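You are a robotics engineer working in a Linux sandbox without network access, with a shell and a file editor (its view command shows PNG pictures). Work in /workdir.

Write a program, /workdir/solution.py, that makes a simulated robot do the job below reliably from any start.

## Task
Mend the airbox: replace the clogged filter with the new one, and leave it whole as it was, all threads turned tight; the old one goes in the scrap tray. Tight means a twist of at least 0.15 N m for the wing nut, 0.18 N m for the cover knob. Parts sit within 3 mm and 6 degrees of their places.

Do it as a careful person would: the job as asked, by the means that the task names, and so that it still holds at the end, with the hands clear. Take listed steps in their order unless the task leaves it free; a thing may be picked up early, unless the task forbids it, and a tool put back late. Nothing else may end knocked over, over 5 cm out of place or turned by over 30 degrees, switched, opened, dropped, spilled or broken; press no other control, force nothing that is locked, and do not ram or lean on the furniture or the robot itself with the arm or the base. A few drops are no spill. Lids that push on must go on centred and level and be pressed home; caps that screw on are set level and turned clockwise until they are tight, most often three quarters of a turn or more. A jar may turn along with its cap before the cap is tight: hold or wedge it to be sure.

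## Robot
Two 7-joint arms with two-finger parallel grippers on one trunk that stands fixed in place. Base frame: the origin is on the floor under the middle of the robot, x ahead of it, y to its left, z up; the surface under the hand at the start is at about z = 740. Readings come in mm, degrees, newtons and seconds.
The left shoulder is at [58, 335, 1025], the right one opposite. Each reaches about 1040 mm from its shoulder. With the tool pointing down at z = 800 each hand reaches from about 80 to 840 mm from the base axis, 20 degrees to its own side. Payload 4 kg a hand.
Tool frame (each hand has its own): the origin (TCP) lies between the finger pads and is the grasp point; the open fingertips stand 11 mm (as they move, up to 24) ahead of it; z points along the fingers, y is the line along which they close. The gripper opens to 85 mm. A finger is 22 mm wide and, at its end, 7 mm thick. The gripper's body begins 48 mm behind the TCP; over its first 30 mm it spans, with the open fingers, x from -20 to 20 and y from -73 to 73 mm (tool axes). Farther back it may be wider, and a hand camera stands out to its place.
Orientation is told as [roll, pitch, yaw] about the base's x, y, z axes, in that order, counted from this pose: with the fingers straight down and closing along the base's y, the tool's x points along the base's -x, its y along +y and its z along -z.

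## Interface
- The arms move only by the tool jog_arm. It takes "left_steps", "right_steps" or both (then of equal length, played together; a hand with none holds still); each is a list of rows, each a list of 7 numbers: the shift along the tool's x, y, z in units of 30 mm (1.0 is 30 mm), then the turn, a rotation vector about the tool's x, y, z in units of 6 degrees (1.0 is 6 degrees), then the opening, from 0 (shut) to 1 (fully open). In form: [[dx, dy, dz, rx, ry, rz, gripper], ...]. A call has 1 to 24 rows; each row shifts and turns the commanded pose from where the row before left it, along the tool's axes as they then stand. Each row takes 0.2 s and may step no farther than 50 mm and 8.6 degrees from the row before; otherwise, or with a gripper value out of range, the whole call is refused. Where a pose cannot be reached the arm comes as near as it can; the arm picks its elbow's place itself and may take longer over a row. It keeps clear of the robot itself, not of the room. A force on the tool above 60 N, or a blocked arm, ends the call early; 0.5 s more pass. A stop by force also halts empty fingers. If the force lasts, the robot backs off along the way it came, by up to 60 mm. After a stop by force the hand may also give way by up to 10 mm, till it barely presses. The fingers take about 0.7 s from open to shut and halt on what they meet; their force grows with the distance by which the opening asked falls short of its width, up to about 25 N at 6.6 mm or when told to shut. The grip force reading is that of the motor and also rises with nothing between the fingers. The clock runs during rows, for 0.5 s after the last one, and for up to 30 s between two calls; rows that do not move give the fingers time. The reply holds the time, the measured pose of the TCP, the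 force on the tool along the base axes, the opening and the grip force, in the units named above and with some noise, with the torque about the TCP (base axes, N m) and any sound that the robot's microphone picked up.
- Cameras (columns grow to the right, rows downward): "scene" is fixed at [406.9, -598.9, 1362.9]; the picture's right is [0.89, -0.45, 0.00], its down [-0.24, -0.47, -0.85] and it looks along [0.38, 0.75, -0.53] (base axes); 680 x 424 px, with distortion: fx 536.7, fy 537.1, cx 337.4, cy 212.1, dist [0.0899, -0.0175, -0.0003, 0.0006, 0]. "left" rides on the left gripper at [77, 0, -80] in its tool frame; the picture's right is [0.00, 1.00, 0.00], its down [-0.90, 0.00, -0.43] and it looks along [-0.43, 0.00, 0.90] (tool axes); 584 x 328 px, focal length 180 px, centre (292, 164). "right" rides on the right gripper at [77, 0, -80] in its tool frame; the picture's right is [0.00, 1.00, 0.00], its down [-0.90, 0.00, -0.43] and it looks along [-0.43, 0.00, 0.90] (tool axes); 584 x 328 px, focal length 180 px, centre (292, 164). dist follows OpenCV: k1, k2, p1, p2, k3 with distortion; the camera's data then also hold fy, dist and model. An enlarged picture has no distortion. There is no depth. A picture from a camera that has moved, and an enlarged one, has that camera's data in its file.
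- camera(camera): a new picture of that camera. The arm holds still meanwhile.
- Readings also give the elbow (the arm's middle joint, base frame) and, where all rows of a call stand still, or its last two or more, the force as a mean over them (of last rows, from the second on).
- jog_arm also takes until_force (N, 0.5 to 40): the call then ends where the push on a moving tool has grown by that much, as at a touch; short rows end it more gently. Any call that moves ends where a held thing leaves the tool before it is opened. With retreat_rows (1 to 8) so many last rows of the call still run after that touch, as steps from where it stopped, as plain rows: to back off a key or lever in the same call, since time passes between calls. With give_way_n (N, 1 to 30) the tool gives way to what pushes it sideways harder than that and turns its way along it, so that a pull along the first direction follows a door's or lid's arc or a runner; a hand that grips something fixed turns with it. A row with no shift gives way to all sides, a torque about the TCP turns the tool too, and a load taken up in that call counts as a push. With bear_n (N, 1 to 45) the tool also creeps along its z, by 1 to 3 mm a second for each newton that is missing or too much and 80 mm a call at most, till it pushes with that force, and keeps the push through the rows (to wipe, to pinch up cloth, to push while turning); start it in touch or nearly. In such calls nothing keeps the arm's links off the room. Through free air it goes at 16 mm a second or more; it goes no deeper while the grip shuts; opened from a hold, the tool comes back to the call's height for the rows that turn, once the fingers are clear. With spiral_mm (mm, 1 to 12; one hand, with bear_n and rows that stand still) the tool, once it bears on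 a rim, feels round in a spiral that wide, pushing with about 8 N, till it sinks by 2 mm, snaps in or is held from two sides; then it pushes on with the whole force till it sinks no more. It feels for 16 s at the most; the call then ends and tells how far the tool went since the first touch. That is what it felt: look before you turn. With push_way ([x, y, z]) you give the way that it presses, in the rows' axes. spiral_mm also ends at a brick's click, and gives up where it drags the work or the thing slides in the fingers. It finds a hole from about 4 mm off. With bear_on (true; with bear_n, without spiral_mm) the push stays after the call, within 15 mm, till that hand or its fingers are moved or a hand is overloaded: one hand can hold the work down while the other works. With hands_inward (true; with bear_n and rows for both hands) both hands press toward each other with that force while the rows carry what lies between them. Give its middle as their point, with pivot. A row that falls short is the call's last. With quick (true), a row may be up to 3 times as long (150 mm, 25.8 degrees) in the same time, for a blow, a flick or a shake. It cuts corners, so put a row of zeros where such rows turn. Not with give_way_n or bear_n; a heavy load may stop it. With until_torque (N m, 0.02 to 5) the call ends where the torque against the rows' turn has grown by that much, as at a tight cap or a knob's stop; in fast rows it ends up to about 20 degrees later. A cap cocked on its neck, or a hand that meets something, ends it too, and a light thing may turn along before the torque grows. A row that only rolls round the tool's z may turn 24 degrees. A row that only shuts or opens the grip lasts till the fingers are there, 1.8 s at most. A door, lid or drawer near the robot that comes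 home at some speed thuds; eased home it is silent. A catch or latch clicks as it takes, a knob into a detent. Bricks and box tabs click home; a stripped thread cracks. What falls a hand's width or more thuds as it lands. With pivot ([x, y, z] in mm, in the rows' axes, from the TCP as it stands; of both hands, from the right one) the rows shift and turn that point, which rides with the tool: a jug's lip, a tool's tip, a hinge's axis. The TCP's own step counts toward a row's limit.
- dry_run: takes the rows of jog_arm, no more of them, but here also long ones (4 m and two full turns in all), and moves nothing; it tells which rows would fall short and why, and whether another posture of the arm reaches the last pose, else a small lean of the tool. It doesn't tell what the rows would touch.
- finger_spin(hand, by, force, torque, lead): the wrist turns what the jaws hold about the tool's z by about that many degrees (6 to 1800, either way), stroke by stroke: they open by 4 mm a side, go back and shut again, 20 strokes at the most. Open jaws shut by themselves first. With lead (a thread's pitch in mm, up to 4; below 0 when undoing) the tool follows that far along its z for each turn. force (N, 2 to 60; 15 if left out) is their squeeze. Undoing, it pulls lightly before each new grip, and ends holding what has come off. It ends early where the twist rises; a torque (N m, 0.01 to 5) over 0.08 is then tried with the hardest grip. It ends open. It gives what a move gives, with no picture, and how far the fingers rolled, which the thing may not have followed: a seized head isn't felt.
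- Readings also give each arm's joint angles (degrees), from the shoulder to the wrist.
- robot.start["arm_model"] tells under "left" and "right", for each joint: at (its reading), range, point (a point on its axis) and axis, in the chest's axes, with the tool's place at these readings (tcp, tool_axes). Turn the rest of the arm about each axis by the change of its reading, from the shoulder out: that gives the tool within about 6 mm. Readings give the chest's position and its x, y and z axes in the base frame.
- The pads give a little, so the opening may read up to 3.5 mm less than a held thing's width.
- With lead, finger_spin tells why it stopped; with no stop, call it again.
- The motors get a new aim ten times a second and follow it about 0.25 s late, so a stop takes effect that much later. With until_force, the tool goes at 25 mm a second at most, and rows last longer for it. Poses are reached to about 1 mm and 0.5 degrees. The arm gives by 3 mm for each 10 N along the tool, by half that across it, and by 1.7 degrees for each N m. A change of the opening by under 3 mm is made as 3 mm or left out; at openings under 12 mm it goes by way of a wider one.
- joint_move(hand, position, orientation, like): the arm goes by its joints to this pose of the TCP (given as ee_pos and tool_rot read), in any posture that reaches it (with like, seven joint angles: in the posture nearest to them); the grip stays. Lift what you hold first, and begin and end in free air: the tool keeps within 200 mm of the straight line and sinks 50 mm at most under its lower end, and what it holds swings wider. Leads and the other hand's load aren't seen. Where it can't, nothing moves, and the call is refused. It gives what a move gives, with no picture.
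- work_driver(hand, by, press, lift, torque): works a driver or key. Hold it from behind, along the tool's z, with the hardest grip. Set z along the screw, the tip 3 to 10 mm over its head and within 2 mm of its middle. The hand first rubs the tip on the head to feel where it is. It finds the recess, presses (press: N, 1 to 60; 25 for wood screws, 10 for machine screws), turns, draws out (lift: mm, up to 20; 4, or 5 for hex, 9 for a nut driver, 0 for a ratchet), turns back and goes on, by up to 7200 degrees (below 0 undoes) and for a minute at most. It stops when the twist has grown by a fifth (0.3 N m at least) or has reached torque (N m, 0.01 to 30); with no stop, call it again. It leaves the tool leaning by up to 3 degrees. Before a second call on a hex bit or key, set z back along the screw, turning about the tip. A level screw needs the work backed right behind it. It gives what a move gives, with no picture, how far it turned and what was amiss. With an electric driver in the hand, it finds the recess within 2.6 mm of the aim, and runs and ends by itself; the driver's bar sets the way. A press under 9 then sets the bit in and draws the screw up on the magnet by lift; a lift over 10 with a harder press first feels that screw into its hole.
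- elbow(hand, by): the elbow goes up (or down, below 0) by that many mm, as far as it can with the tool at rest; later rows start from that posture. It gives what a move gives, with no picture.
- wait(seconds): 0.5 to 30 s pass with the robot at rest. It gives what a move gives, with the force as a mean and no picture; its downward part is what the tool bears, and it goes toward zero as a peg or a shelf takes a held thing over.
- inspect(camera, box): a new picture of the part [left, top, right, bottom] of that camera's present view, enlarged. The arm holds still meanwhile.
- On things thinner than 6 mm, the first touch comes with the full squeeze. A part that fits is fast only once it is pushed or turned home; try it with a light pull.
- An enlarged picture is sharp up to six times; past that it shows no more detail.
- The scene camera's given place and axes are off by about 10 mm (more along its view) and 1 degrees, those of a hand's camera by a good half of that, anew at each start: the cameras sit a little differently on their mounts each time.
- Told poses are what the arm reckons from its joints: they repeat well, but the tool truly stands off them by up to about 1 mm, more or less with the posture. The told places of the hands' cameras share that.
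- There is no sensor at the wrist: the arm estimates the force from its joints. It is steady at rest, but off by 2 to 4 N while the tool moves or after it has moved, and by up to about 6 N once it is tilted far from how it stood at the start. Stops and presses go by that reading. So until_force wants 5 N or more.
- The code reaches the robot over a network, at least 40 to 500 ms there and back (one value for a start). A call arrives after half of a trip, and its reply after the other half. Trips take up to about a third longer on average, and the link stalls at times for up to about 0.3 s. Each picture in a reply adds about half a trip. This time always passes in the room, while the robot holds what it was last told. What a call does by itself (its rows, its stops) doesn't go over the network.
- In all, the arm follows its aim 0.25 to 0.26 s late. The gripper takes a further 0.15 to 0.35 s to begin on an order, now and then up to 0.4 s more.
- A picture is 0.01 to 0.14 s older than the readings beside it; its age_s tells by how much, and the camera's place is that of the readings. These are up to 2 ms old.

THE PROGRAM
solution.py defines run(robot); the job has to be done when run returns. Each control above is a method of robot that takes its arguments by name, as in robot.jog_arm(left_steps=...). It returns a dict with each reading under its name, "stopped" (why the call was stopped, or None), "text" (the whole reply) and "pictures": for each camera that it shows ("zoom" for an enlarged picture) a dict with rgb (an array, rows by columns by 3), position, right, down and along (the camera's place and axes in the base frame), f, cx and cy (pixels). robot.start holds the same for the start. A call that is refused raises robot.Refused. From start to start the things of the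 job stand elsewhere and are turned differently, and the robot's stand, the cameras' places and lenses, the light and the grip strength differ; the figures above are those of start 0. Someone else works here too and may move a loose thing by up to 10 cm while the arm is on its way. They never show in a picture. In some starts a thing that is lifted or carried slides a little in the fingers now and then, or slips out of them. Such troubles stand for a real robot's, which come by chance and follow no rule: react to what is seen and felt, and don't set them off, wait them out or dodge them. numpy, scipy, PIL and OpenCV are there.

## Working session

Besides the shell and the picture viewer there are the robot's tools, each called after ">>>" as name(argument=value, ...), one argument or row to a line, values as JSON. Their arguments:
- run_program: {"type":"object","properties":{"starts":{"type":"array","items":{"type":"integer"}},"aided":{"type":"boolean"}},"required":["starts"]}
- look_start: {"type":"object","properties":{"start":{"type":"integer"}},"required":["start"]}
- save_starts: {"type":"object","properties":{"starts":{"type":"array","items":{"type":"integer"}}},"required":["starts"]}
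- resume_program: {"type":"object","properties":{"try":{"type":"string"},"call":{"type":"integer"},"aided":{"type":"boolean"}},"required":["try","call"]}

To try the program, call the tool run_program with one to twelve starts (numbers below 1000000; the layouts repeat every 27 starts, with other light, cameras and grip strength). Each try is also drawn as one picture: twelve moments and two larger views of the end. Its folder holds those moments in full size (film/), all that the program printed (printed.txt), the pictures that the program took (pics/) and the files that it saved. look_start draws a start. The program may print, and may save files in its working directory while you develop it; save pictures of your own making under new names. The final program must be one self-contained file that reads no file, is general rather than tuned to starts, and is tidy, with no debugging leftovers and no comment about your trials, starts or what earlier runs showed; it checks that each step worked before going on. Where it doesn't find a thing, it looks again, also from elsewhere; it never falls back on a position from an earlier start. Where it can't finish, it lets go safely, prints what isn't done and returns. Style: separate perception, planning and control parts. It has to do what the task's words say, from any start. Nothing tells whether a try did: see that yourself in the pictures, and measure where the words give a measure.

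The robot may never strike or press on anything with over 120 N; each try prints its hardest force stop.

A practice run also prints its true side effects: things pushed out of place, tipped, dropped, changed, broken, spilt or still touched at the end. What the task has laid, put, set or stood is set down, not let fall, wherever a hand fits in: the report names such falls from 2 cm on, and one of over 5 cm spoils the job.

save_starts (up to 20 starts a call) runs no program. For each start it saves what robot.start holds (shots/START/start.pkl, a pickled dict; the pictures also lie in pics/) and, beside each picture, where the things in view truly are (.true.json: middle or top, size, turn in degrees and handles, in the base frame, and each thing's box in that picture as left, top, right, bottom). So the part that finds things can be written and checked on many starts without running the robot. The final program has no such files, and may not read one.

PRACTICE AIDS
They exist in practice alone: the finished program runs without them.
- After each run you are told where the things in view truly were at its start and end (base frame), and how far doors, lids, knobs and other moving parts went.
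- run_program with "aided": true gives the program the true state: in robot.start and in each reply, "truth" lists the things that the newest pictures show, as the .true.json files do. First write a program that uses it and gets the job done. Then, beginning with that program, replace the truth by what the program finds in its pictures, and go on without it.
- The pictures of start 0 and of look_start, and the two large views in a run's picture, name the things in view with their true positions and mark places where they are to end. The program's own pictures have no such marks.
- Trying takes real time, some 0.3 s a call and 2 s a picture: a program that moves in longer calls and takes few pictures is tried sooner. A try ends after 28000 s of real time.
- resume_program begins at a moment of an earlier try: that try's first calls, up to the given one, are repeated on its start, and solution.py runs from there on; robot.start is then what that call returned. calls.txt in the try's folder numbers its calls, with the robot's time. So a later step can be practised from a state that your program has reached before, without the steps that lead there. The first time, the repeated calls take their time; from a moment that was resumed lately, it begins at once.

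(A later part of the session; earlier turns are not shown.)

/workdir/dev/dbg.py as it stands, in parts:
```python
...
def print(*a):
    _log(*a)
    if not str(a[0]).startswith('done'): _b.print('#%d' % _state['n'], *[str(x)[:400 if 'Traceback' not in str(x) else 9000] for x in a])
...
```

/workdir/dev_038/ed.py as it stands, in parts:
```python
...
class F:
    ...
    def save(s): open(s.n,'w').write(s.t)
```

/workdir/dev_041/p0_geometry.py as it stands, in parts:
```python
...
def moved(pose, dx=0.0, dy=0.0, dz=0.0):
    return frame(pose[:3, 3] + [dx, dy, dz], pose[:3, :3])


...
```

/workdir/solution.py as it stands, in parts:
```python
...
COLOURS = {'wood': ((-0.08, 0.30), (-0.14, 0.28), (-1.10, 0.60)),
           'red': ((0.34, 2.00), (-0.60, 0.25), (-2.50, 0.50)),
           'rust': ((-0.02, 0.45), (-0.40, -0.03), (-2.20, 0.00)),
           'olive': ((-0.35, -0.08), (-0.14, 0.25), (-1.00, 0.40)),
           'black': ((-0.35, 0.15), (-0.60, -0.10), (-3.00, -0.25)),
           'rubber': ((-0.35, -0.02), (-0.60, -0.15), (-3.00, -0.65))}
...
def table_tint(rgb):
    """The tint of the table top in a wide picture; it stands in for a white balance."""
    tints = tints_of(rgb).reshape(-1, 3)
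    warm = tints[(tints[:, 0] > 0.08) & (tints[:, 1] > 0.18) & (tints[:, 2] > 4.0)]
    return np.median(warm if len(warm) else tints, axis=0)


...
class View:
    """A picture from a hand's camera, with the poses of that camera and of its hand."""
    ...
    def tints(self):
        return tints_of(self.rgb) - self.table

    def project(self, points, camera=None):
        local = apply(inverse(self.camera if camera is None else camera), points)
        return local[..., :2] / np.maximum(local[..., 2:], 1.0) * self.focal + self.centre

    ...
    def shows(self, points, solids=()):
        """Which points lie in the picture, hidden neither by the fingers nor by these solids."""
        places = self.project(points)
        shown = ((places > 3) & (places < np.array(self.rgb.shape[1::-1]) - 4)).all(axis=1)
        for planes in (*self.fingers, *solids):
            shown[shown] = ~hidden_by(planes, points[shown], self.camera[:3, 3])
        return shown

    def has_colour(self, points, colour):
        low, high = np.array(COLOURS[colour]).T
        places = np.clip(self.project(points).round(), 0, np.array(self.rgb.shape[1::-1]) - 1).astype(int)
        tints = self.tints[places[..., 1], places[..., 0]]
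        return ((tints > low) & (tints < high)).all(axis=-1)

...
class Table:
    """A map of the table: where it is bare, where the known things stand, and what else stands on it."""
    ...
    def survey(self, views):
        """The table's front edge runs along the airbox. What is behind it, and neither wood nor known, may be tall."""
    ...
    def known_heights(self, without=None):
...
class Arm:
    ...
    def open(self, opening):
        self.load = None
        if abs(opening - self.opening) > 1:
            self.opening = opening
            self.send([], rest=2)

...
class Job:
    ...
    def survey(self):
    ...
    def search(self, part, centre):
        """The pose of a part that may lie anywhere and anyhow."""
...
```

View /workdir/runs/041_start2018/film.png

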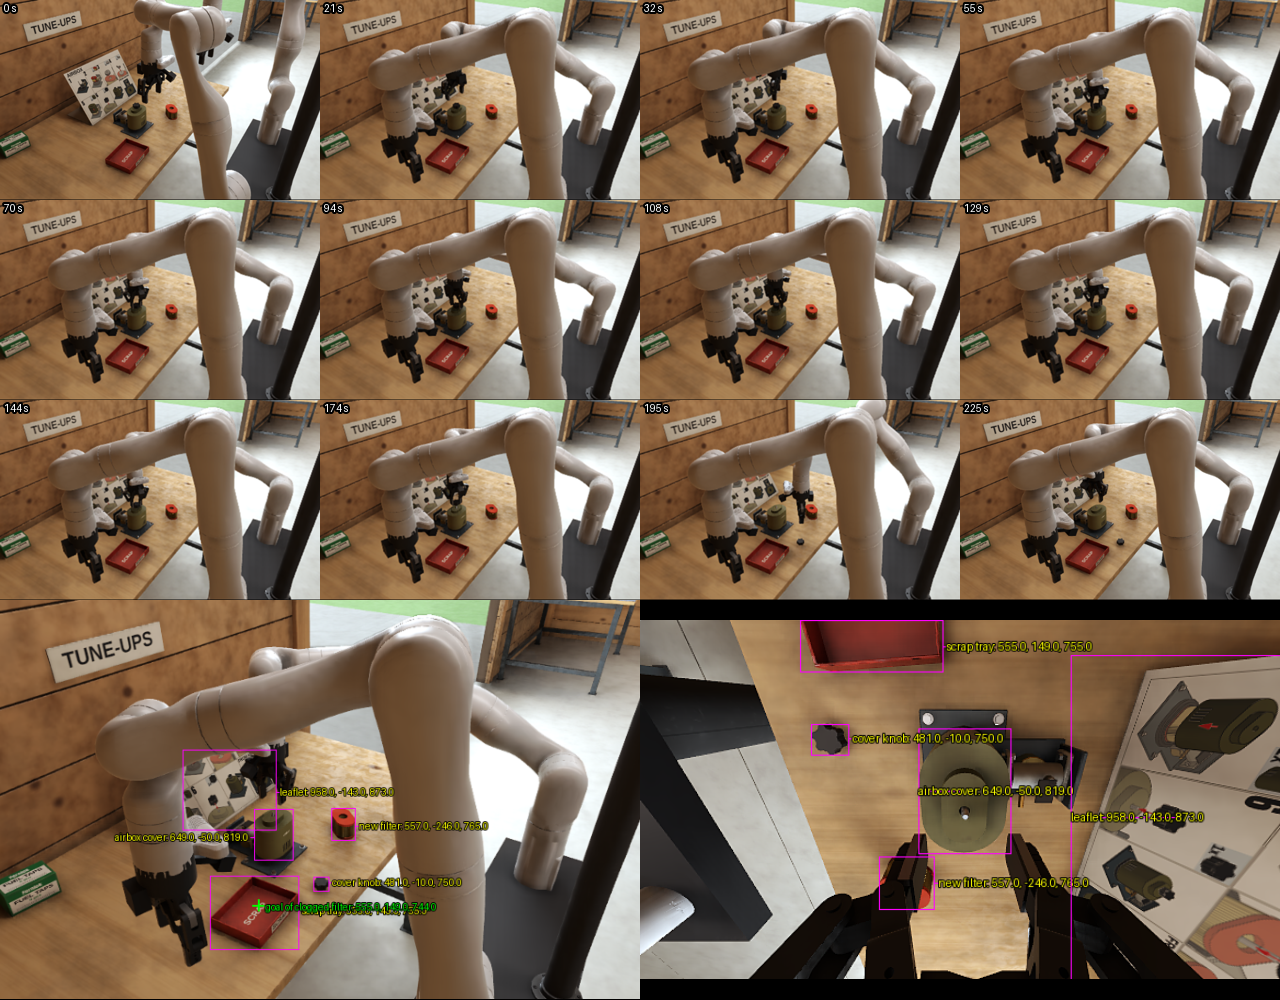

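```bash
cd /workdir/runs/041_start2018; ls; ls pics | head -80; head -30 calls.txt | cut -c1-160; cat ../../dev/dbg.py | head -120; cat ../../dev/mont.py
```

```text
calls.txt
film
film.png
pics
printed.txt
solution.py
000_left.json
000_left.png
000_right.json
000_right.png
000_scene.json
000_scene.png
001_left.json
001_left.png
002_right.json
002_right.png
003_left.json
003_left.png
004_zoom.json
004_zoom.png
005_zoom.json
005_zoom.png
006_zoom.json
006_zoom.png
007_right.json
007_right.png
012_right.json
012_right.png
013_zoom.json
013_zoom.png
017_right.json
017_right.png
018_zoom.json
018_zoom.png
022_right.json
022_right.png
023_zoom.json
023_zoom.png
026_right.json
026_right.png
027_zoom.json
027_zoom.png
032_right.json
032_right.png
033_zoom.json
033_zoom.png
036_zoom.json
036_zoom.png
104_zoom.json
104_zoom.png
114_zoom.json
114_zoom.png
119_zoom.json
119_zoom.png
126_zoom.json
126_zoom.png
1 0.1 s camera
2 0.4 s camera
3 0.7 s camera
4 1.8 s inspect
5 3.1 s inspect
6 4.1 s inspect
7 4.7 s camera
8 8.2 s jog_arm
9 10.9 s jog_arm
10 11.8 s jog_arm
11 12.0 s camera
12 12.2 s inspect
13 15.8 s jog_arm
14 16.6 s jog_arm
15 16.8 s camera
16 17.1 s inspect
17 20.3 s jog_arm
18 21.2 s jog_arm
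19 21.4 s camera
20 21.6 s inspect
21 25.1 s jog_arm
22 26.0 s jog_arm
23 26.2 s camera
24 26.4 s inspect
25 30.7 s jog_arm
26 31.6 s jog_arm
27 31.8 s camera
28 32.1 s inspect
29 34.8 s jog_arm
30 35.8 s jog_arm


# ---------------- development logging (not part of the final program) ----------------
import time as _time, traceback as _tb
from PIL import Image as _Image
_run, _locate, _reconcile = run, locate, reconcile
_state = {'n': 0, 'k': 0, 'truth': {}}
np.set_printoptions(suppress=True, linewidth=200)
import builtins as _b
_file = open('log.txt', 'w')
def _log(*a): _b.print(*a, file=_file, flush=True)
def print(*a):
    _log(*a)
    if not str(a[0]).startswith('done'): _b.print('#%d' % _state['n'], *[str(x)[:400 if 'Traceback' not in str(x) else 9000] for x in a])
def _show(p): return np.r_[p[:3, 3], Rotation.from_matrix(p[:3, :3]).as_euler('xyz', degrees=True)].round(2).tolist()
def _caller():
    return '>'.join(f.name for f in _tb.extract_stack()[:-2] if f.name not in ('run', '_run', '<module>', 'send', 'play', 'retry', 'call', '<genexpr>', 'feed') and 'solution' in f.filename)[-60:]
class _Proxy:
    def __init__(s, r): s.r = r; s.start = r.start; s.Refused = r.Refused
    def __getattr__(s, name):
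        def call(**k):
            rep = getattr(s.r, name)(**k); _state['n'] += 1
            for t in rep.get('truth', []) or []:
                if 'centre' in t: _state['truth'][t['name']] = t
            if name == 'jog_arm':
                side = 'left' if 'left_steps' in k else 'right'; rows = np.array(k[side + '_steps']); g = lambda n: rep[side + '_' + n]
                extra = [l for l in rep['text'].split('\n') if l and not l.startswith(('left_', 'right_', 'chest', 't:', 'truth'))]
                extra = [l for l in extra if l != rep['stopped'] and 'joints allow' not in l]
                _log('#%d t%.0f %s %s n%d d%s r%.0f g%.0f %s -> %s %s F%s Mz%.2f w%.1f J%s %s %s' % (_state['n'], rep['t'], side[0], _caller(), len(rows), (rows[:, :3].sum(0) * [-30, 30, -30]).round(1).tolist(), -6 * rows[:, 5].sum(), rows[-1, 6] * 85,
                    {a: b for a, b in k.items() if 'steps' not in a} or '', g('ee_pos'), g('tool_rot'), g('force'), g('moment')[2], g('gripper_width'), str(np.round(g('joint angles')).astype(int).tolist()).replace(' ',''), ('STOP ' + rep['stopped']) if rep['stopped'] else '', extra or ''))
            elif name == 'joint_move': _log('#%d JOINT_MOVE' % _state['n'], k, rep[k['hand'] + '_joint angles']); _b.print('#%d joint move' % _state['n'])
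            elif name == 'dry_run': _log('#%d DRY' % _state['n'], rep['text'][:160].replace('\n', ' '))
            return rep
        return call
def locate(view, part, guess, radius, spreads, others=(), within=90.0):
    s = _locate(view, part, guess, radius, spreads, others, within); allf = _state['allf'][:3]; b = s or (allf[0] if allf else None)
    name = {'cover': 'airbox cover'}.get(part.name, part.name); t = _state['truth'].get(name)
    _log('   LOC #%d %s %s %s shares %s col %s pose %s%s%s' % (_state['n'], _caller(), part.name, 'ok' if s else 'NONE', [round(a.share, 2) for a in allf], b and round(colour_share(view, part, b.pose, others), 2), b and _show(b.pose),
          ' inhand %s' % _show(inverse(view.hand) @ b.pose) if b and spreads[0] < 10 else '', ' TRUE %s %s %s %s' % (t['centre'][:2], t['foot_top_z'][0], t['yaw'], t['tilt']) if t else ''))
    _state['k'] += 1
    with open('loc%04d%s.pkl' % (_state['n'], 'k' * (part is KNOB)), 'wb') as f:
        import pickle; pickle.dump(dict(n=_state['n'], part=part.name, guess=guess, radius=radius, spreads=spreads, others=list(others), within=within, told=view.told, camera=view.camera, hand=view.hand, table=view.table, fingers=view.fingers, focal=view.focal, centre=view.centre, pose=b and b.pose, ok=bool(s), truth=t, jpg=cv2.imencode('.png', view.rgb)[1]), f)
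    return s
_fits_near, _send = fits_near, Arm.send
def fits_near(*a): _state['allf'] = _fits_near(*a); return _state['allf']
def send(self, *a, **k):
    try: return _send(self, *a, **k)
    finally:
        d = self.pose[:3, 3] - self.aim[:3, 3]; r = steps_of(inverse(self.aim) @ self.pose)[3:]
        _log('   ~ off', d.round(1).tolist(), r.round(1).tolist(), ('h %.1f' % self.load_height) if self.load else '')
Arm.send = send
def reconcile(sightings, *a):
    e, p, m = _reconcile(sightings, *a); _log('   CAL', _show(e), {k.name: (_show(v), apply(v, k.middle).round(1).tolist(), round(tilt_of(v))) for k, v in p.items()}, round(m, 2), 'TRUE', [_true(k) for k in p]); return e, p, m
def _true(part):
    t = _state['truth'].get({'cover': 'airbox cover'}.get(part.name, part.name)); return t and (t['centre'], t['yaw'], t['tilt'])
_survey = Table.survey
def _map(self, views):
    _survey(self, views); im = np.dstack([self.bare * 120, np.minimum(self.known_heights() * 2, 255), self.strange * .9]).astype(np.uint8); cv2.imwrite('map.png', im[::-1, ::-1])
Table.survey = _map
_mounting = mounting
def mounting(pairs):
    b, m = _mounting(pairs); h, c = pairs[-1]
    _log('   MOUNT #%d yaw %.0f raw %s bias %s mount %s resid %s' % (_state['n'], yaw_of(h), ((c - h @ CAMERA_MOUNT)[:3, 3]).round(2).tolist(), b.round(2).tolist(), (m - CAMERA_MOUNT)[:3, 3].round(2).tolist(), ((h @ m - c)[:3, 3] + b).round(2).tolist())); return b, m
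_sharp, _search = Arm.sharp_view, Job.search
def sharp_view(arm):
    view = _sharp(arm); job, part, centre = _state['search']
    with open('search%04d.pkl' % _state['n'], 'wb') as f:
        import pickle; pickle.dump(dict(part=part.name, centre=centre, poses={k.name: v for k, v in job.poses.items()}, told=view.told, camera=view.camera, hand=view.hand, table=view.table, fingers=view.fingers, focal=view.focal, vcentre=view.centre, truth=_true(part), jpg=cv2.imencode('.png', view.rgb)[1]), f)
    return view
def search(job, part, centre): _state['search'] = job, part, centre; return _search(job, part, centre)
Arm.sharp_view, Job.search = sharp_view, search
def run(robot):
    t = _time.time()
    try: _run(_Proxy(robot))
    except Exception: print(_tb.format_exc())
    print('real seconds', round(_time.time() - t))
import sys
from PIL import Image, ImageDraw
out,cols=sys.argv[1],int(sys.argv[2]); fs=sys.argv[3:]
ims=[Image.open(f).convert('RGB') for f in fs]
w=max(i.width for i in ims); h=max(i.height for i in ims)
rows=(len(ims)+cols-1)//cols
M=Image.new('RGB',(w*cols,h*rows))
for k,(i,f) in enumerate(zip(ims,fs)):
    ImageDraw.Draw(i).text((4,4),f.split('/')[-1],fill='yellow'); M.paste(i,((k%cols)*w,(k//cols)*h))
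M.save(out)
```

```bash
cd /workdir/runs/041_start2018; python3 ../../dev/mont.py /tmp/m.png 2 pics/003_left.png pics/007_right.png pics/012_right.png pics/017_right.png pics/022_right.png pics/026_right.png pics/032_right.png pics/002_right.png; cat pics/012_right.json; grep -ln "survey" ../../dev/*.py
```

```text
{"position": [601.1, 11.3, 1025.1], "right": [0.6965, 0.7176, -0.001], "down": [0.648, -0.6284, 0.4304], "along": [0.3082, -0.3004, -0.9026], "f": 180.3, "cx": 292.0, "cy": 164.0, "age_s": 0.11}../../dev/dbg.py
../../dev/exp_drop.py
../../dev/exp_giveup.py
../../dev/exp_jam.py
../../dev/exp_loop.py
../../dev/p3_planning.py
../../dev/p5_job.py
```

View /tmp/m.png

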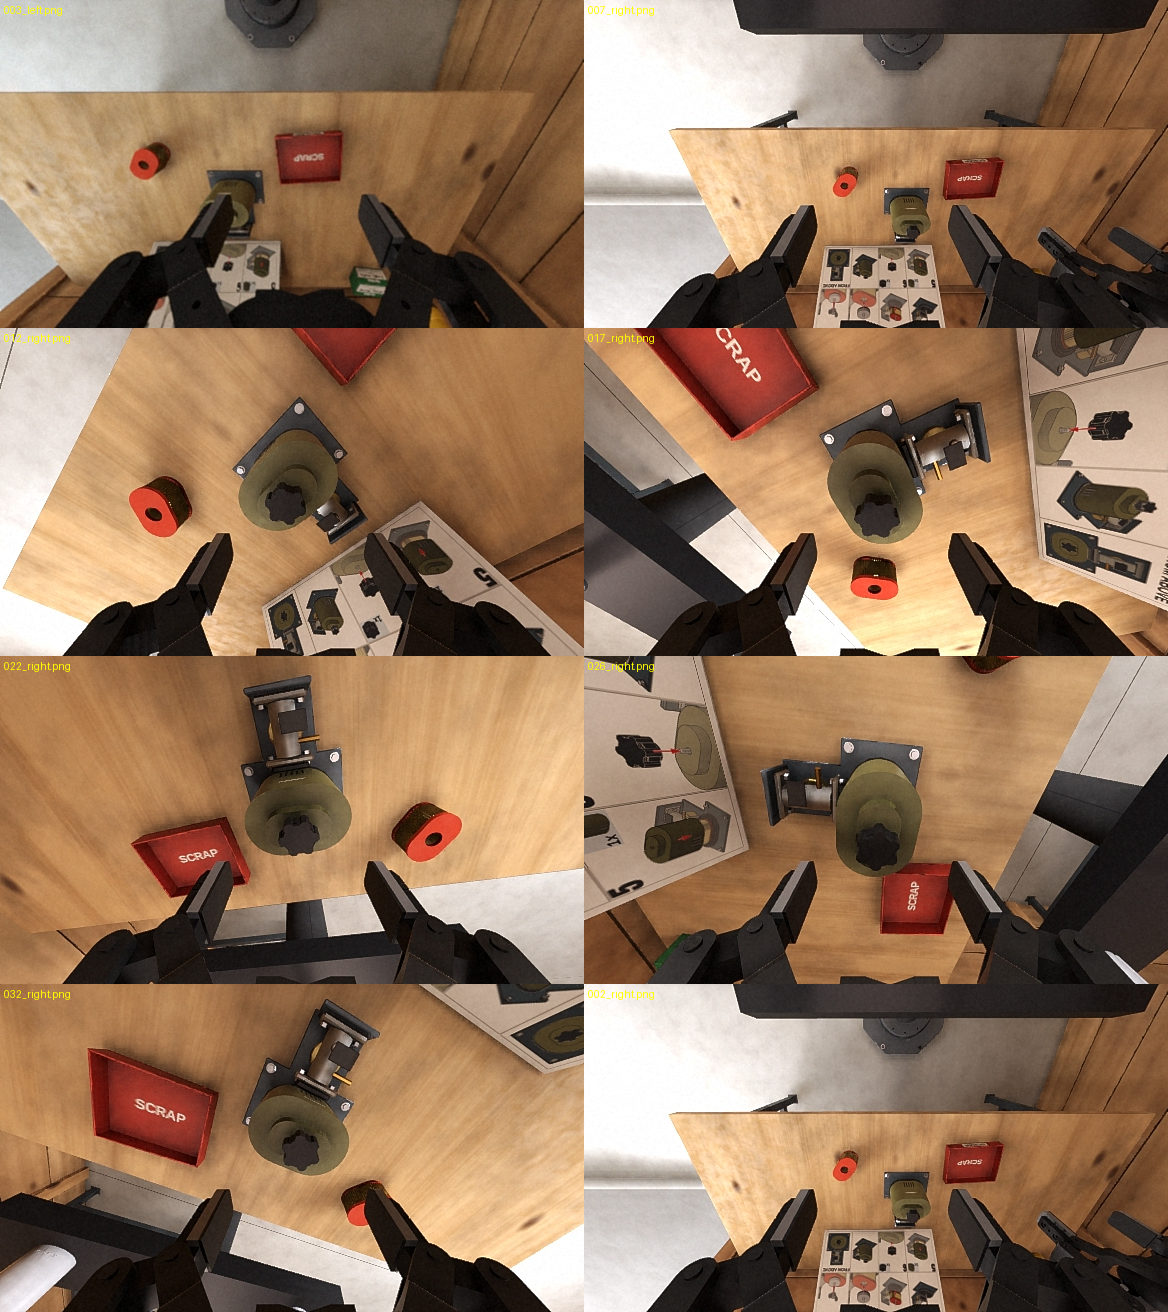

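```bash
cd /workdir/dev; cat > maplib.py <<'E'
import sys, json, glob, re, importlib.util, numpy as np, cv2
from PIL import Image
def load(path='/workdir/solution.py'):
    spec = importlib.util.spec_from_file_location('sol', path); m = importlib.util.module_from_spec(spec); sys.modules['sol'] = m; spec.loader.exec_module(m); return m
def pic(f):
    d = json.load(open(f[:-4] + '.json')); d['rgb'] = np.asarray(Image.open(f).convert('RGB')); return d
def views_of(S, run):
    fs = sorted(f for f in glob.glob(run + '/pics/*.png') if re.search(r'_(left|right)\.png', f) and not f.split('/')[-1].startswith('000'))
    fs = [f for f in fs if int(f.split('/')[-1].split('_')[0]) < 90]
    tint = {}; views = []
    for f in fs:
        side = 'left' if 'left' in f.split('/')[-1] else 'right'; p = pic(f)
        if side not in tint: tint[side] = S.table_tint(p['rgb']); continue
        v = S.View(p, S.CAMERA_MOUNT, np.eye(4), tint[side], 85); v.name = f; views.append(v)
    return views
E
cat > /tmp/a.py <<'E'
from maplib import *
S = load(); run = '/workdir/runs/041_start2018'
views = views_of(S, run)
T = S.Table(); lp = S.level_pose
T.poses.update({S.BASE: lp([650, -50], 740, -90), S.NEW_FILTER: lp([557, -246], 740, 144), S.TRAY: lp([555, 149], 740, -86)})
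T.survey(views)
im = np.dstack([T.strange * .9, np.minimum(T.known_heights() * 2, 255), T.bare * 120]).astype(np.uint8)[::-1, ::-1]
Image.fromarray(cv2.resize(im, None, fx=2, fy=2, interpolation=0)).save('/tmp/map.png')
out = []
for v in views:
    low, high = np.array(S.COLOURS['wood']).T; t = v.tints
    o = v.rgb.copy(); o[t[..., 0] < low[0]] = (0, 0, 255); o[(t[..., 2] > high[2]) & (t[..., 0] > low[0])] = (0, 255, 0); o[(t[..., 1] < low[1]) & (t[..., 0] > low[0])] = (255, 0, 255)
    Image.fromarray(o).save('/tmp/v%d.png' % len(out)); out.append('/tmp/v%d.png' % len(out))
    for xy in ([560, -400], [700, -300], [700, -500], [520, -100], [700, 300]):
        P = np.array([[*xy, 740.]]);
        if v.shows(P)[0]:
            u = v.project(P)[0].round().astype(int); print(v.name[-14:], xy, v.rgb[u[1], u[0]], v.tints[u[1], u[0]].round(2), v.has_colour(P, 'wood'))
print([v.table for v in views[:2]])
import os; os.system('python3 mont.py /tmp/m.png 2 /tmp/map.png ' + ' '.join(out[:5]))
E
PYTHONPATH=. python3 /tmp/a.py
```

```text
Traceback (most recent call last):
  File "/tmp/a.py", line 1, in <module>
    from maplib import *
  File "/workdir/dev/maplib.py", line 1, in <module>
    import sys, json, glob, re, importlib.util, numpy as np, cv2
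ModuleNotFoundError: No module named 'cv2'
```

View /tmp/m.png

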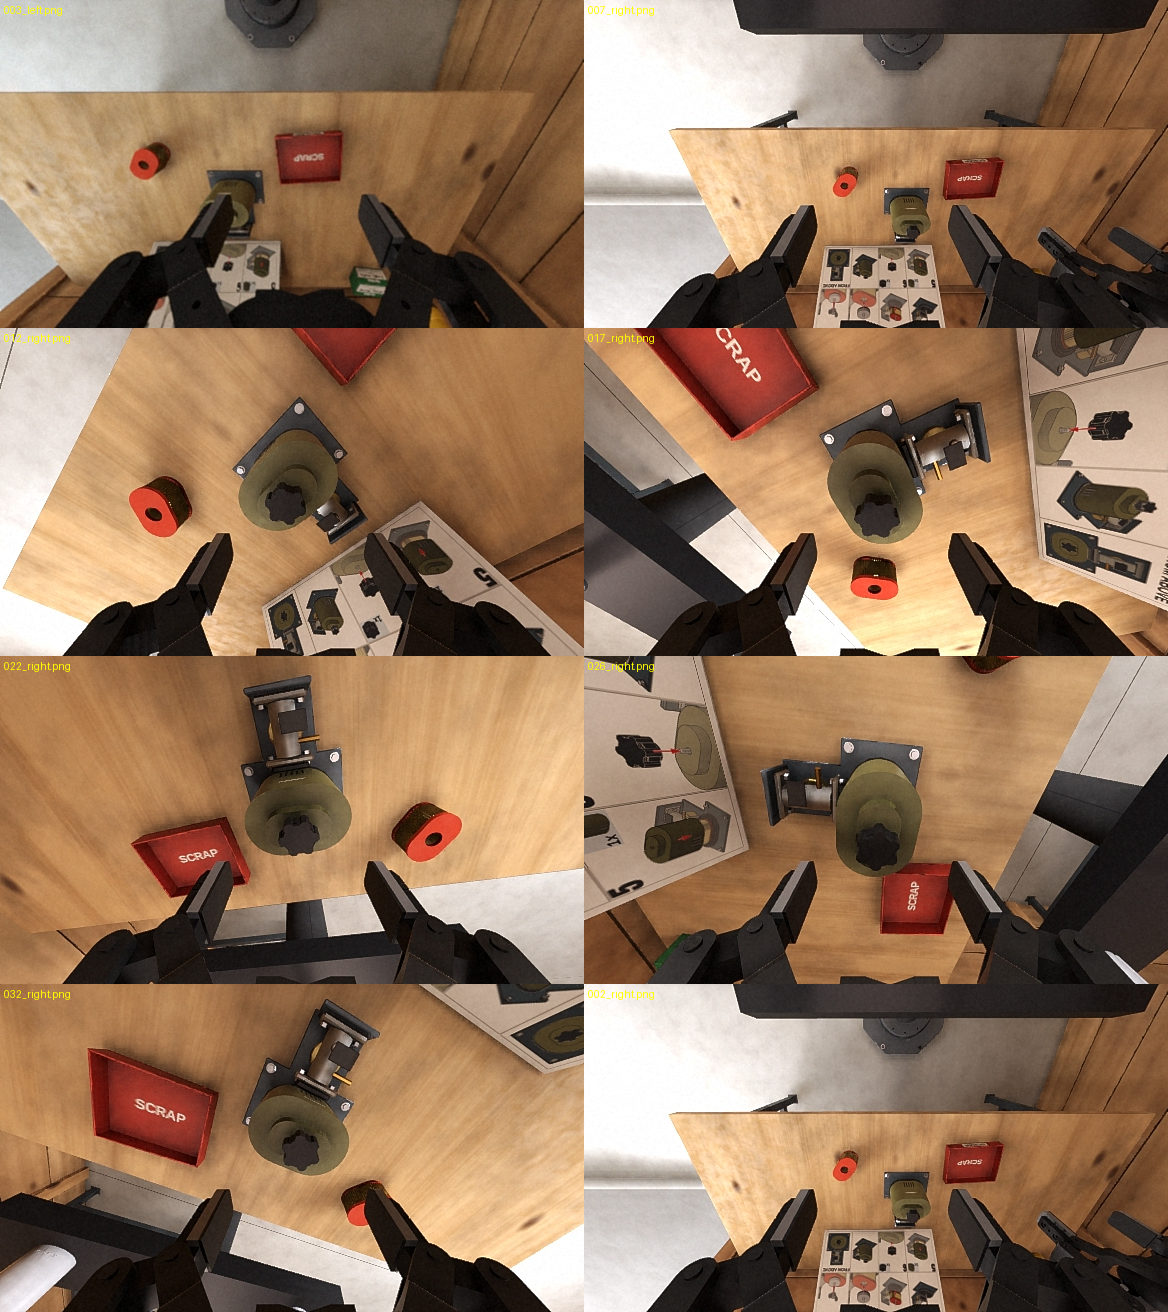

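```bash
cd /workdir/dev; echo $PYTHONPATH; cp /tmp/a.py ./t20.py; python3 t20.py
```

```text
s/003_left.png [560, -400] [194 164 122] [-0.15 -0.13  0.58] [False]
s/003_left.png [700, -300] [179 145 102] [-0.11 -0.07  0.44] [False]
s/003_left.png [700, -500] [194 166 132] [-0.16 -0.21  0.61] [False]
s/003_left.png [520, -100] [165 131  91] [-0.09 -0.08  0.38] [False]
s/003_left.png [700, 300] [149 107  69] [0.01 0.01 0.16] [ True]
/007_right.png [560, -400] [235 190 141] [-0.13 -0.11  0.57] [False]
/007_right.png [700, -300] [213 165 111] [-0.09 -0.04  0.46] [False]
/007_right.png [520, -100] [191 141  98] [-0.06 -0.07  0.33] [ True]
/007_right.png [700, 300] [166 115  73] [0.01 0.01 0.11] [ True]
/012_right.png [560, -400] [239 192 143] [-0.14 -0.11  0.62] [False]
/012_right.png [520, -100] [184 138  93] [-0.07 -0.05  0.29] [ True]
/017_right.png [520, -100] [223 170 120] [-0.08 -0.07  0.48] [False]
/022_right.png [560, -400] [240 193 141] [-0.14 -0.12  0.62] [False]
/022_right.png [700, -300] [212 164 117] [-0.1  -0.09  0.47] [False]
/022_right.png [520, -100] [197 149 106] [-0.07 -0.09  0.36] [ True]
/022_right.png [700, 300] [185 132  80] [-0.02  0.03  0.26] [ True]
/026_right.png [520, -100] [185 140  94] [-0.08 -0.04  0.28] [ True]
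/032_right.png [560, -400] [246 199 148] [-0.14 -0.11  0.64] [False]
/032_right.png [700, -300] [211 167 117] [-0.12 -0.08  0.48] [False]
/032_right.png [700, -500] [229 186 139] [-0.15 -0.13  0.57] [False]
/032_right.png [520, -100] [191 145  99] [-0.07 -0.05  0.33] [ True]
[array([0.30921316, 0.4188285 , 4.527616  ], dtype=float32), array([0.34294462, 0.41180325, 4.6584783 ], dtype=float32)]
```

View /tmp/m.png

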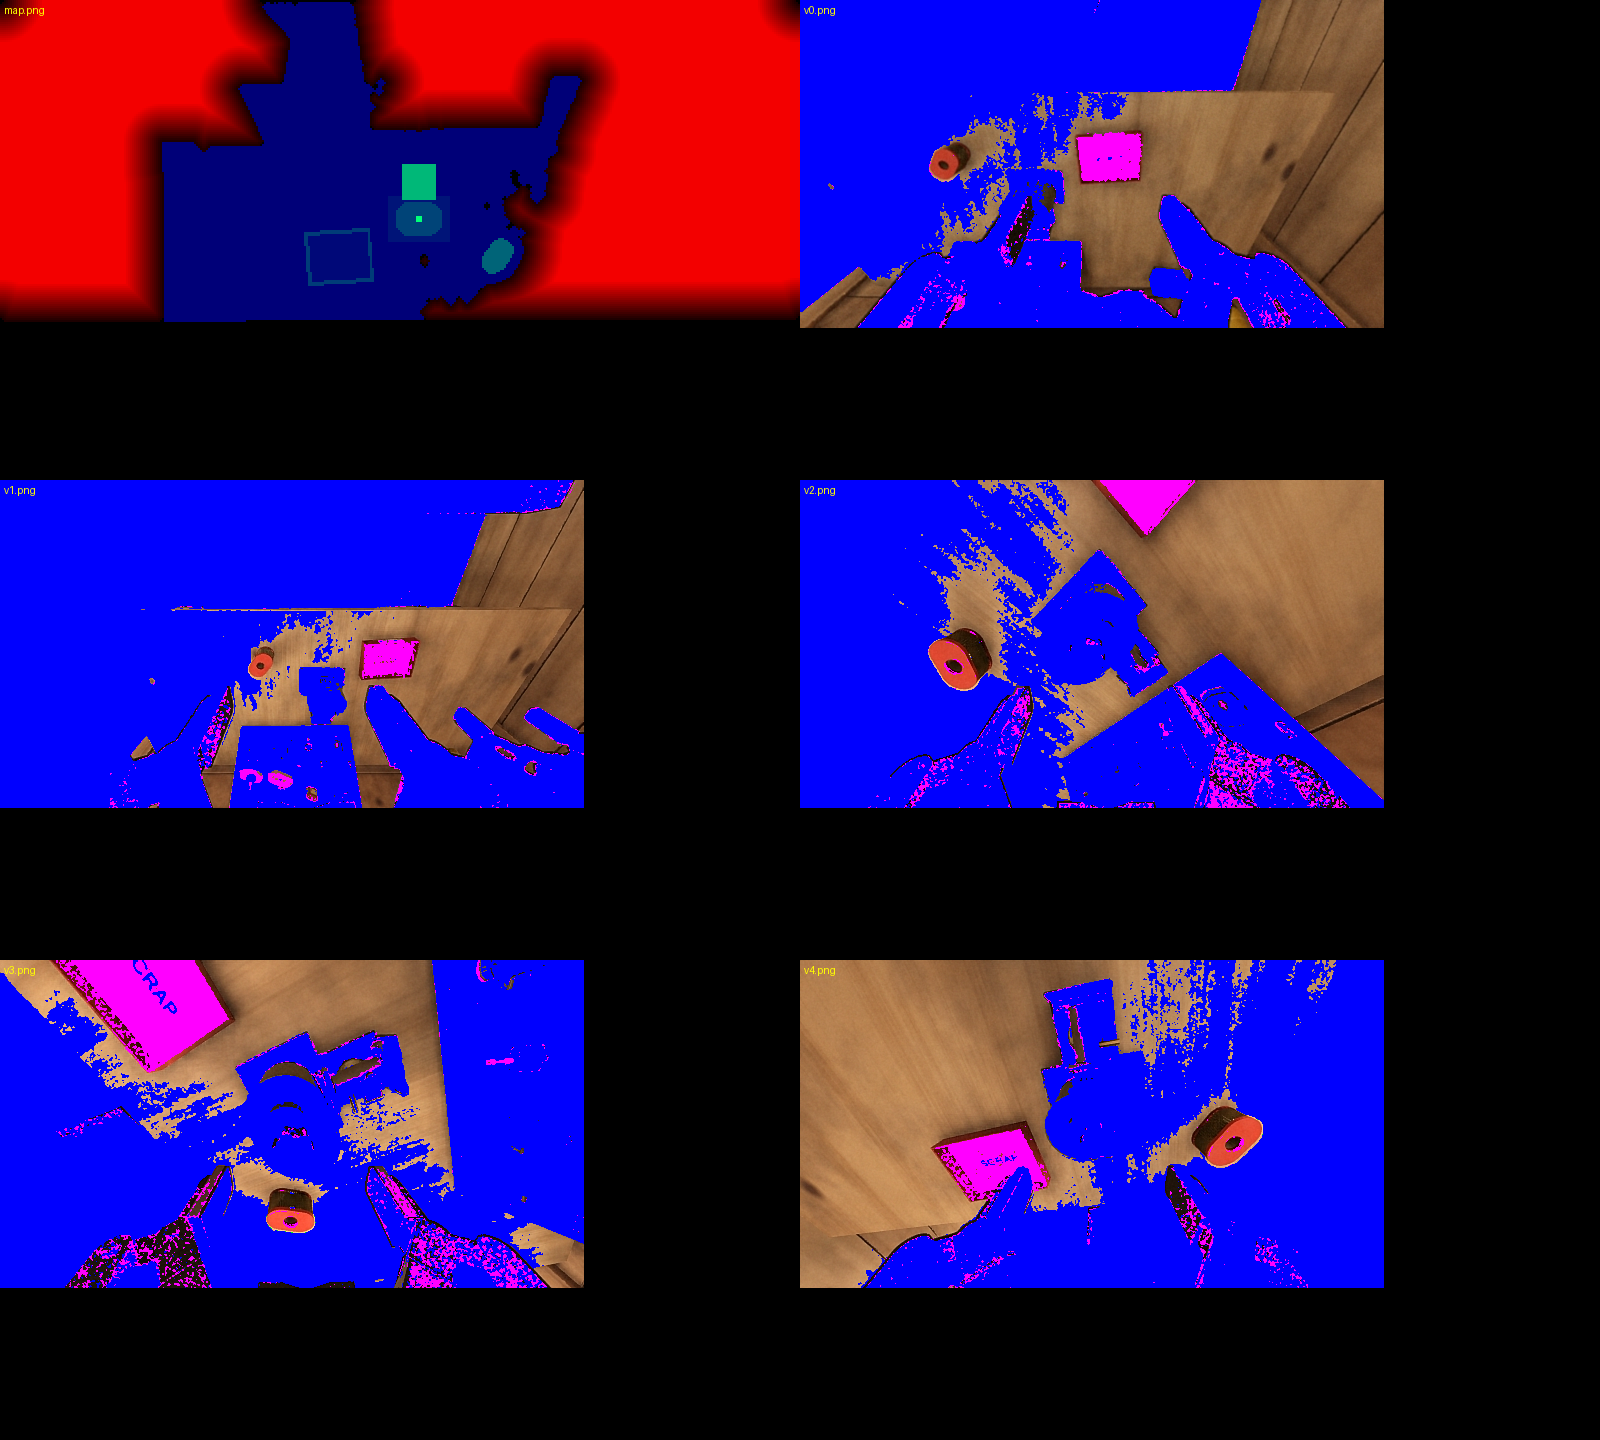

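```bash
cd /workdir; ls shots | wc -l; ls shots | sort -n | tr '\n' ' '; ls shots/20 shots/20/pics; cat shots/20/pics/*scene.true.json | head -c 1500; echo; ls -d runs/*/ | wc -l; ls runs | sed 's/_start.*//' | uniq -c | tr '\n' ';'; nproc; python3 -c "import matplotlib; print('mpl')"
```

```text
45
0 1 2 3 4 5 6 7 8 9 10 11 12 13 14 15 16 17 27 28 29 30 31 32 33 34 35 36 37 38 39 40 41 42 43 60 87 114 124 1012 1014 1016 1019 1021 1023 
198
      1 002;      1 004;      1 005;      1 006;      1 007;      1 008;      1 009;      1 010;      1 011;      1 012;      1 013;      1 015;      4 016;     12 017;     12 018;      1 019;     10 020;      1 021;      2 022;      1 023;      2 024;      4 025;      4 026;     12 027;      5 028;     12 029;     12 030;     12 031;     12 032;     12 033;      2 034;     10 035;      4 036;     12 037;     12 038;      4 040;     12 041;2ls: cannot access 'shots/20': No such file or directory
ls: cannot access 'shots/20/pics': No such file or directory
cat: 'shots/20/pics/*scene.true.json': No such file or directory
Traceback (most recent call last):
  File "<string>", line 1, in <module>
    import matplotlib; print('mpl')
    ^^^^^^^^^^^^^^^^^
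ModuleNotFoundError: No module named 'matplotlib'
```

```bash
cd /workdir/dev; ls ../shots/17 ../shots/17/pics; cat ../shots/17/pics/*left.true.json | head -c 1800; echo; grep -m6 -E "LOC|CAL" ../runs/040_start11/log.txt | cut -c1-250; grep -m1 CAL ../runs/040_start11/log.txt | cut -c1-400
```

```text
../shots/17:
pics
start.pkl

../shots/17/pics:
000_left.json
000_left.png
000_left.true.json
000_right.json
000_right.png
000_right.true.json
000_scene.json
000_scene.png
000_scene.true.json
{"time_s": 0.0, "things": [{"name": "new filter", "centre": [538.0, -258.0, 765.0], "size": [88.0, 54.0, 50.0], "yaw": -173.0, "tilt": 0, "foot_top_z": [740.0, 790.0], "box": [118, 129, 163, 169]}, {"name": "airbox cover", "centre": [600.0, -50.0, 819.0], "size": [112.0, 78.0, 98.0], "yaw": -90.0, "tilt": 0, "foot_top_z": [770.0, 868.0], "box": [190, 160, 250, 206]}, {"name": "cover knob", "centre": [600.0, -50.0, 878.0], "size": [36.0, 33.0, 20.0], "yaw": -90.0, "tilt": 0, "foot_top_z": [868.0, 888.0], "box": [203, 191, 212, 197]}, {"name": "scrap tray", "top": [685.0, 202.0, 744.0], "size": [150.0, 120.0], "yaw": -69.0}, {"name": "scrap tray", "centre": [685.0, 202.0, 755.0], "size": [160.0, 130.0, 30.0], "yaw": -69.0, "tilt": 0, "foot_top_z": [740.0, 770.0], "box": [287, 169, 353, 225]}]}
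   LOC #4 survey>scan>look cover ok shares [0.85, 0.85, 0.85] col 0.89 pose [650.34, 98.52, 761.1, 0.0, -0.0, 89.94] TRUE [650.0, 100.0] 770.0 -90.0 0
   LOC #5 survey>scan>look new filter ok shares [0.81, 0.81, 0.81] col 0.94 pose [499.77, 37.74, 730.8, -0.0, 0.0, 4.58] TRUE [499.0, 40.0] 740.0 -176.0 0
   LOC #6 survey>scan>look scrap tray ok shares [0.83, 0.82, 0.82] col 0.87 pose [630.54, 354.48, 750.42, -0.0, 0.0, 85.13] TRUE [644.0, 351.0] 740.0 -95.0 0
   LOC #13 survey>measure_airbox cover ok shares [0.92, 0.92, 0.63] col 0.95 pose [652.19, 99.28, 762.11, -0.0, -0.0, -89.76] TRUE [650.0, 100.0] 770.0 -90.0 0
   LOC #13 survey>measure_airbox cover knob ok shares [0.78, 0.78, 0.77] col 0.98 pose [652.42, 99.42, 860.06, -0.0, -0.0, -89.92] TRUE [650.0, 100.0] 868.0 -90.0 0
   LOC #17 survey>measure_airbox cover ok shares [0.9, 0.67, 0.64] col 0.83 pose [650.94, 101.97, 762.21, 0.0, -0.0, -89.84] TRUE [650.0, 100.0] 770.0 -90.0 0
   CAL [2.7, 1.42, -7.56, -0.25, -0.2, -0.09] {'cover': ([649.89, 99.84, 770.0, 0.0, -0.0, -90.05], [649.9, 99.8, 819.0], 0), 'cover knob': ([649.89, 99.9, 868.0, 0.0, -0.0, -89.83], [649.9, 99.9, 878.0], 0)} 0.31 TRUE [([650.0, 100.0, 819.0], -90.0, 0), ([650.0, 100.0, 878.0], -90.0, 0)]
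```

>>> save_starts(
  starts=[2016,2017,2018,2019,2020,2021,2022,2023,2024,3000,3001,3002,3003,3004,3005,3006,3007,3008,3009,3010],
)

```text
shots/2016: start.pkl, pics/000_scene.true.json, pics/000_right.true.json, pics/000_left.true.json
shots/2017: start.pkl, pics/000_scene.true.json, pics/000_right.true.json, pics/000_left.true.json
shots/2018: start.pkl, pics/000_scene.true.json, pics/000_right.true.json, pics/000_left.true.json
shots/2019: start.pkl, pics/000_scene.true.json, pics/000_right.true.json, pics/000_left.true.json
shots/2020: start.pkl, pics/000_scene.true.json, pics/000_right.true.json, pics/000_left.true.json
shots/2021: start.pkl, pics/000_scene.true.json, pics/000_right.true.json, pics/000_left.true.json
shots/2022: start.pkl, pics/000_scene.true.json, pics/000_right.true.json, pics/000_left.true.json
shots/2023: start.pkl, pics/000_scene.true.json, pics/000_right.true.json, pics/000_left.true.json
shots/2024: start.pkl, pics/000_scene.true.json, pics/000_right.true.json, pics/000_left.true.json
shots/3000: start.pkl, pics/000_scene.true.json, pics/000_right.true.json, pics/000_left.true.json
shots/3001: start.pkl, pics/000_scene.true.json, pics/000_right.true.json, pics/000_left.true.json
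shots/3002: start.pkl, pics/000_scene.true.json, pics/000_right.true.json, pics/000_left.true.json
shots/3003: start.pkl, pics/000_scene.true.json, pics/000_right.true.json, pics/000_left.true.json
shots/3004: start.pkl, pics/000_scene.true.json, pics/000_right.true.json, pics/000_left.true.json
shots/3005: start.pkl, pics/000_scene.true.json, pics/000_right.true.json, pics/000_left.true.json
shots/3006: start.pkl, pics/000_scene.true.json, pics/000_right.true.json, pics/000_left.true.json
shots/3007: start.pkl, pics/000_scene.true.json, pics/000_right.true.json, pics/000_left.true.json
shots/3008: start.pkl, pics/000_scene.true.json, pics/000_right.true.json, pics/000_left.true.json
shots/3009: start.pkl, pics/000_scene.true.json, pics/000_right.true.json, pics/000_left.true.json
shots/3010: start.pkl, pics/000_scene.true.json, pics/000_right.true.json, pics/000_left.true.json
```

```bash
cd /workdir/dev; cat >> maplib.py <<'E'
import os, pickle
def layouts():
    L = {}
    for d in sorted(os.listdir('/workdir/shots'), key=int):
        for f in glob.glob('/workdir/shots/%s/pics/*.true.json' % d):
            for t in json.load(open(f))['things']:
                if 'centre' in t: L.setdefault(int(d) % 27, {})[t['name']] = t
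    return L
def table_for(S, lay):
    T = S.Table(); lp = S.level_pose
    T.poses.update({S.BASE: lp(lay['airbox cover']['centre'], 740, -90), S.NEW_FILTER: lp(lay['new filter']['centre'], 740, lay['new filter']['yaw']), S.TRAY: lp(lay['scrap tray']['centre'], 740, lay['scrap tray']['yaw'])})
    T.poses[S.COVER] = S.moved(T.poses[S.BASE], dz=30)
    return T
def surveys():
    """one run for each start number"""
    out = {}
    for d in sorted(glob.glob('/workdir/runs/0*_start*')):
        if int(d.split('/')[-1][:3]) >= 27 and len([f for f in glob.glob(d + '/pics/0[0-4]*.png') if re.search(r'_(left|right)\.png', f)]) >= 10: out[int(d.split('start')[-1])] = d
    return out
def picture(T):
    return np.dstack([T.strange * .9, np.minimum(T.known_heights() * 2, 255), T.bare * 120]).astype(np.uint8)[::-1, ::-1]
E
cat > t21.py <<'E'
from maplib import *
S = load(); L = layouts(); R = surveys(); print(len(L), len(R))
for k in sorted(L): print(k, {n: t['centre'][:2] for n, t in L[k].items() if n not in ('cover knob',)})
ims = []
for s, d in sorted(R.items()):
    T = table_for(S, L[s % 27]); T.survey(views_of(S, d)); im = picture(T)[20:180, 40:360].copy()
    cv2.putText(im, str(s), (2, 14), 0, 0.5, (255, 255, 255)); ims.append(cv2.resize(im, (192, 96), interpolation=cv2.INTER_AREA))
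while len(ims) % 8: ims.append(0 * ims[0])
Image.fromarray(np.vstack([np.hstack(ims[i:i + 8]) for i in range(0, len(ims), 8)])).save('/tmp/m.png')
E
time python3 t21.py
```

```text
27 115
0 {'new filter': [681.0, -111.0], 'airbox cover': [600.0, 50.0], 'scrap tray': [710.0, 248.0]}
1 {'new filter': [616.0, -230.0], 'airbox cover': [650.0, 0.0], 'scrap tray': [635.0, 250.0]}
2 {'new filter': [496.0, -143.0], 'airbox cover': [600.0, 0.0], 'scrap tray': [623.0, 206.0]}
3 {'new filter': [779.0, -283.0], 'airbox cover': [650.0, 0.0], 'scrap tray': [676.0, 203.0]}
4 {'new filter': [648.0, -74.0], 'airbox cover': [600.0, 100.0]}
5 {'new filter': [472.0, -18.0], 'airbox cover': [600.0, 0.0], 'scrap tray': [471.0, 183.0]}
6 {'new filter': [802.0, 268.0], 'airbox cover': [566.0, 424.0], 'scrap tray': [478.0, 659.0], 'leaflet': [719.0, 716.0]}
7 {'new filter': [504.0, -309.0], 'airbox cover': [650.0, -50.0]}
8 {'new filter': [542.0, 5.0], 'airbox cover': [650.0, 50.0], 'scrap tray': [608.0, 256.0]}
9 {'new filter': [614.0, -378.0], 'airbox cover': [600.0, -100.0], 'scrap tray': [651.0, 144.0]}
10 {'new filter': [493.0, -169.0], 'airbox cover': [600.0, -50.0], 'scrap tray': [468.0, 167.0]}
11 {'new filter': [499.0, 40.0], 'airbox cover': [650.0, 100.0], 'scrap tray': [644.0, 351.0]}
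12 {'new filter': [579.0, -227.0], 'airbox cover': [600.0, -50.0], 'scrap tray': [683.0, 160.0]}
13 {'new filter': [611.0, -232.0], 'airbox cover': [600.0, 0.0], 'scrap tray': [489.0, 236.0]}
14 {'new filter': [446.0, -125.0], 'airbox cover': [600.0, -50.0], 'scrap tray': [565.0, 195.0]}
15 {'new filter': [725.0, -233.0], 'airbox cover': [650.0, 0.0]}
16 {'new filter': [579.0, -177.0], 'airbox cover': [650.0, 0.0]}
17 {'new filter': [538.0, -258.0], 'airbox cover': [600.0, -50.0], 'scrap tray': [685.0, 202.0]}
18 {'new filter': [524.0, -212.0], 'airbox cover': [650.0, -50.0], 'scrap tray': [543.0, 154.0]}
19 {'new filter': [746.0, -94.0], 'airbox cover': [600.0, 100.0], 'scrap tray': [642.0, 325.0]}
20 {'new filter': [557.0, -246.0], 'airbox cover': [650.0, -50.0], 'scrap tray': [555.0, 149.0]}
21 {'new filter': [529.0, 2.0], 'airbox cover': [650.0, 50.0]}
22 {'new filter': [560.0, -174.0], 'airbox cover': [650.0, 0.0], 'scrap tray': [539.0, 235.0]}
23 {'new filter': [606.0, -145.0], 'airbox cover': [600.0, 50.0], 'scrap tray': [598.0, 315.0]}
24 {'new filter': [561.0, -189.0], 'airbox cover': [650.0, 50.0]}
25 {'new filter': [588.0, -149.0], 'airbox cover': [600.0, 100.0], 'scrap tray': [563.0, 371.0]}
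26 {'new filter': [668.0, -107.0], 'airbox cover': [650.0, 50.0], 'scrap tray': [594.0, 224.0]}Traceback (most recent call last):
  File "/workdir/dev/t21.py", line 6, in <module>
    T = table_for(S, L[s % 27]); T.survey(views_of(S, d)); im = picture(T)[20:180, 40:360].copy()
  File "/workdir/dev/maplib.py", line 26, in table_for
    T.poses.update({S.BASE: lp(lay['airbox cover']['centre'], 740, -90), S.NEW_FILTER: lp(lay['new filter']['centre'], 740, lay['new filter']['yaw']), S.TRAY: lp(lay['scrap tray']['centre'], 740, lay['scrap tray']['yaw'])})
                                                                                                                                                                  ~~~^^^^^^^^^^^^^^
KeyError: 'scrap tray'

real	0m2.088s
user	0m3.324s
sys	0m0.276s
```

```bash
cd /workdir/dev; python3 - <<'E'
s = open('maplib.py').read()
s = s.replace("if 'centre' in t: L.setdefault(int(d) % 27, {})[t['name']] = t", "t.setdefault('centre', t.get('top')); L.setdefault(int(d) % 27, {})[t['name']] = t")
s = s.replace("740, -90), S.NEW", "740, lay['airbox cover']['yaw']), S.NEW")
open('maplib.py', 'w').write(s)
E
sed -i '/^for k in sorted/d' t21.py; time python3 t21.py
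```

```text
27 115
real	0m48.299s
user	1m26.710s
sys	0m3.444s
```

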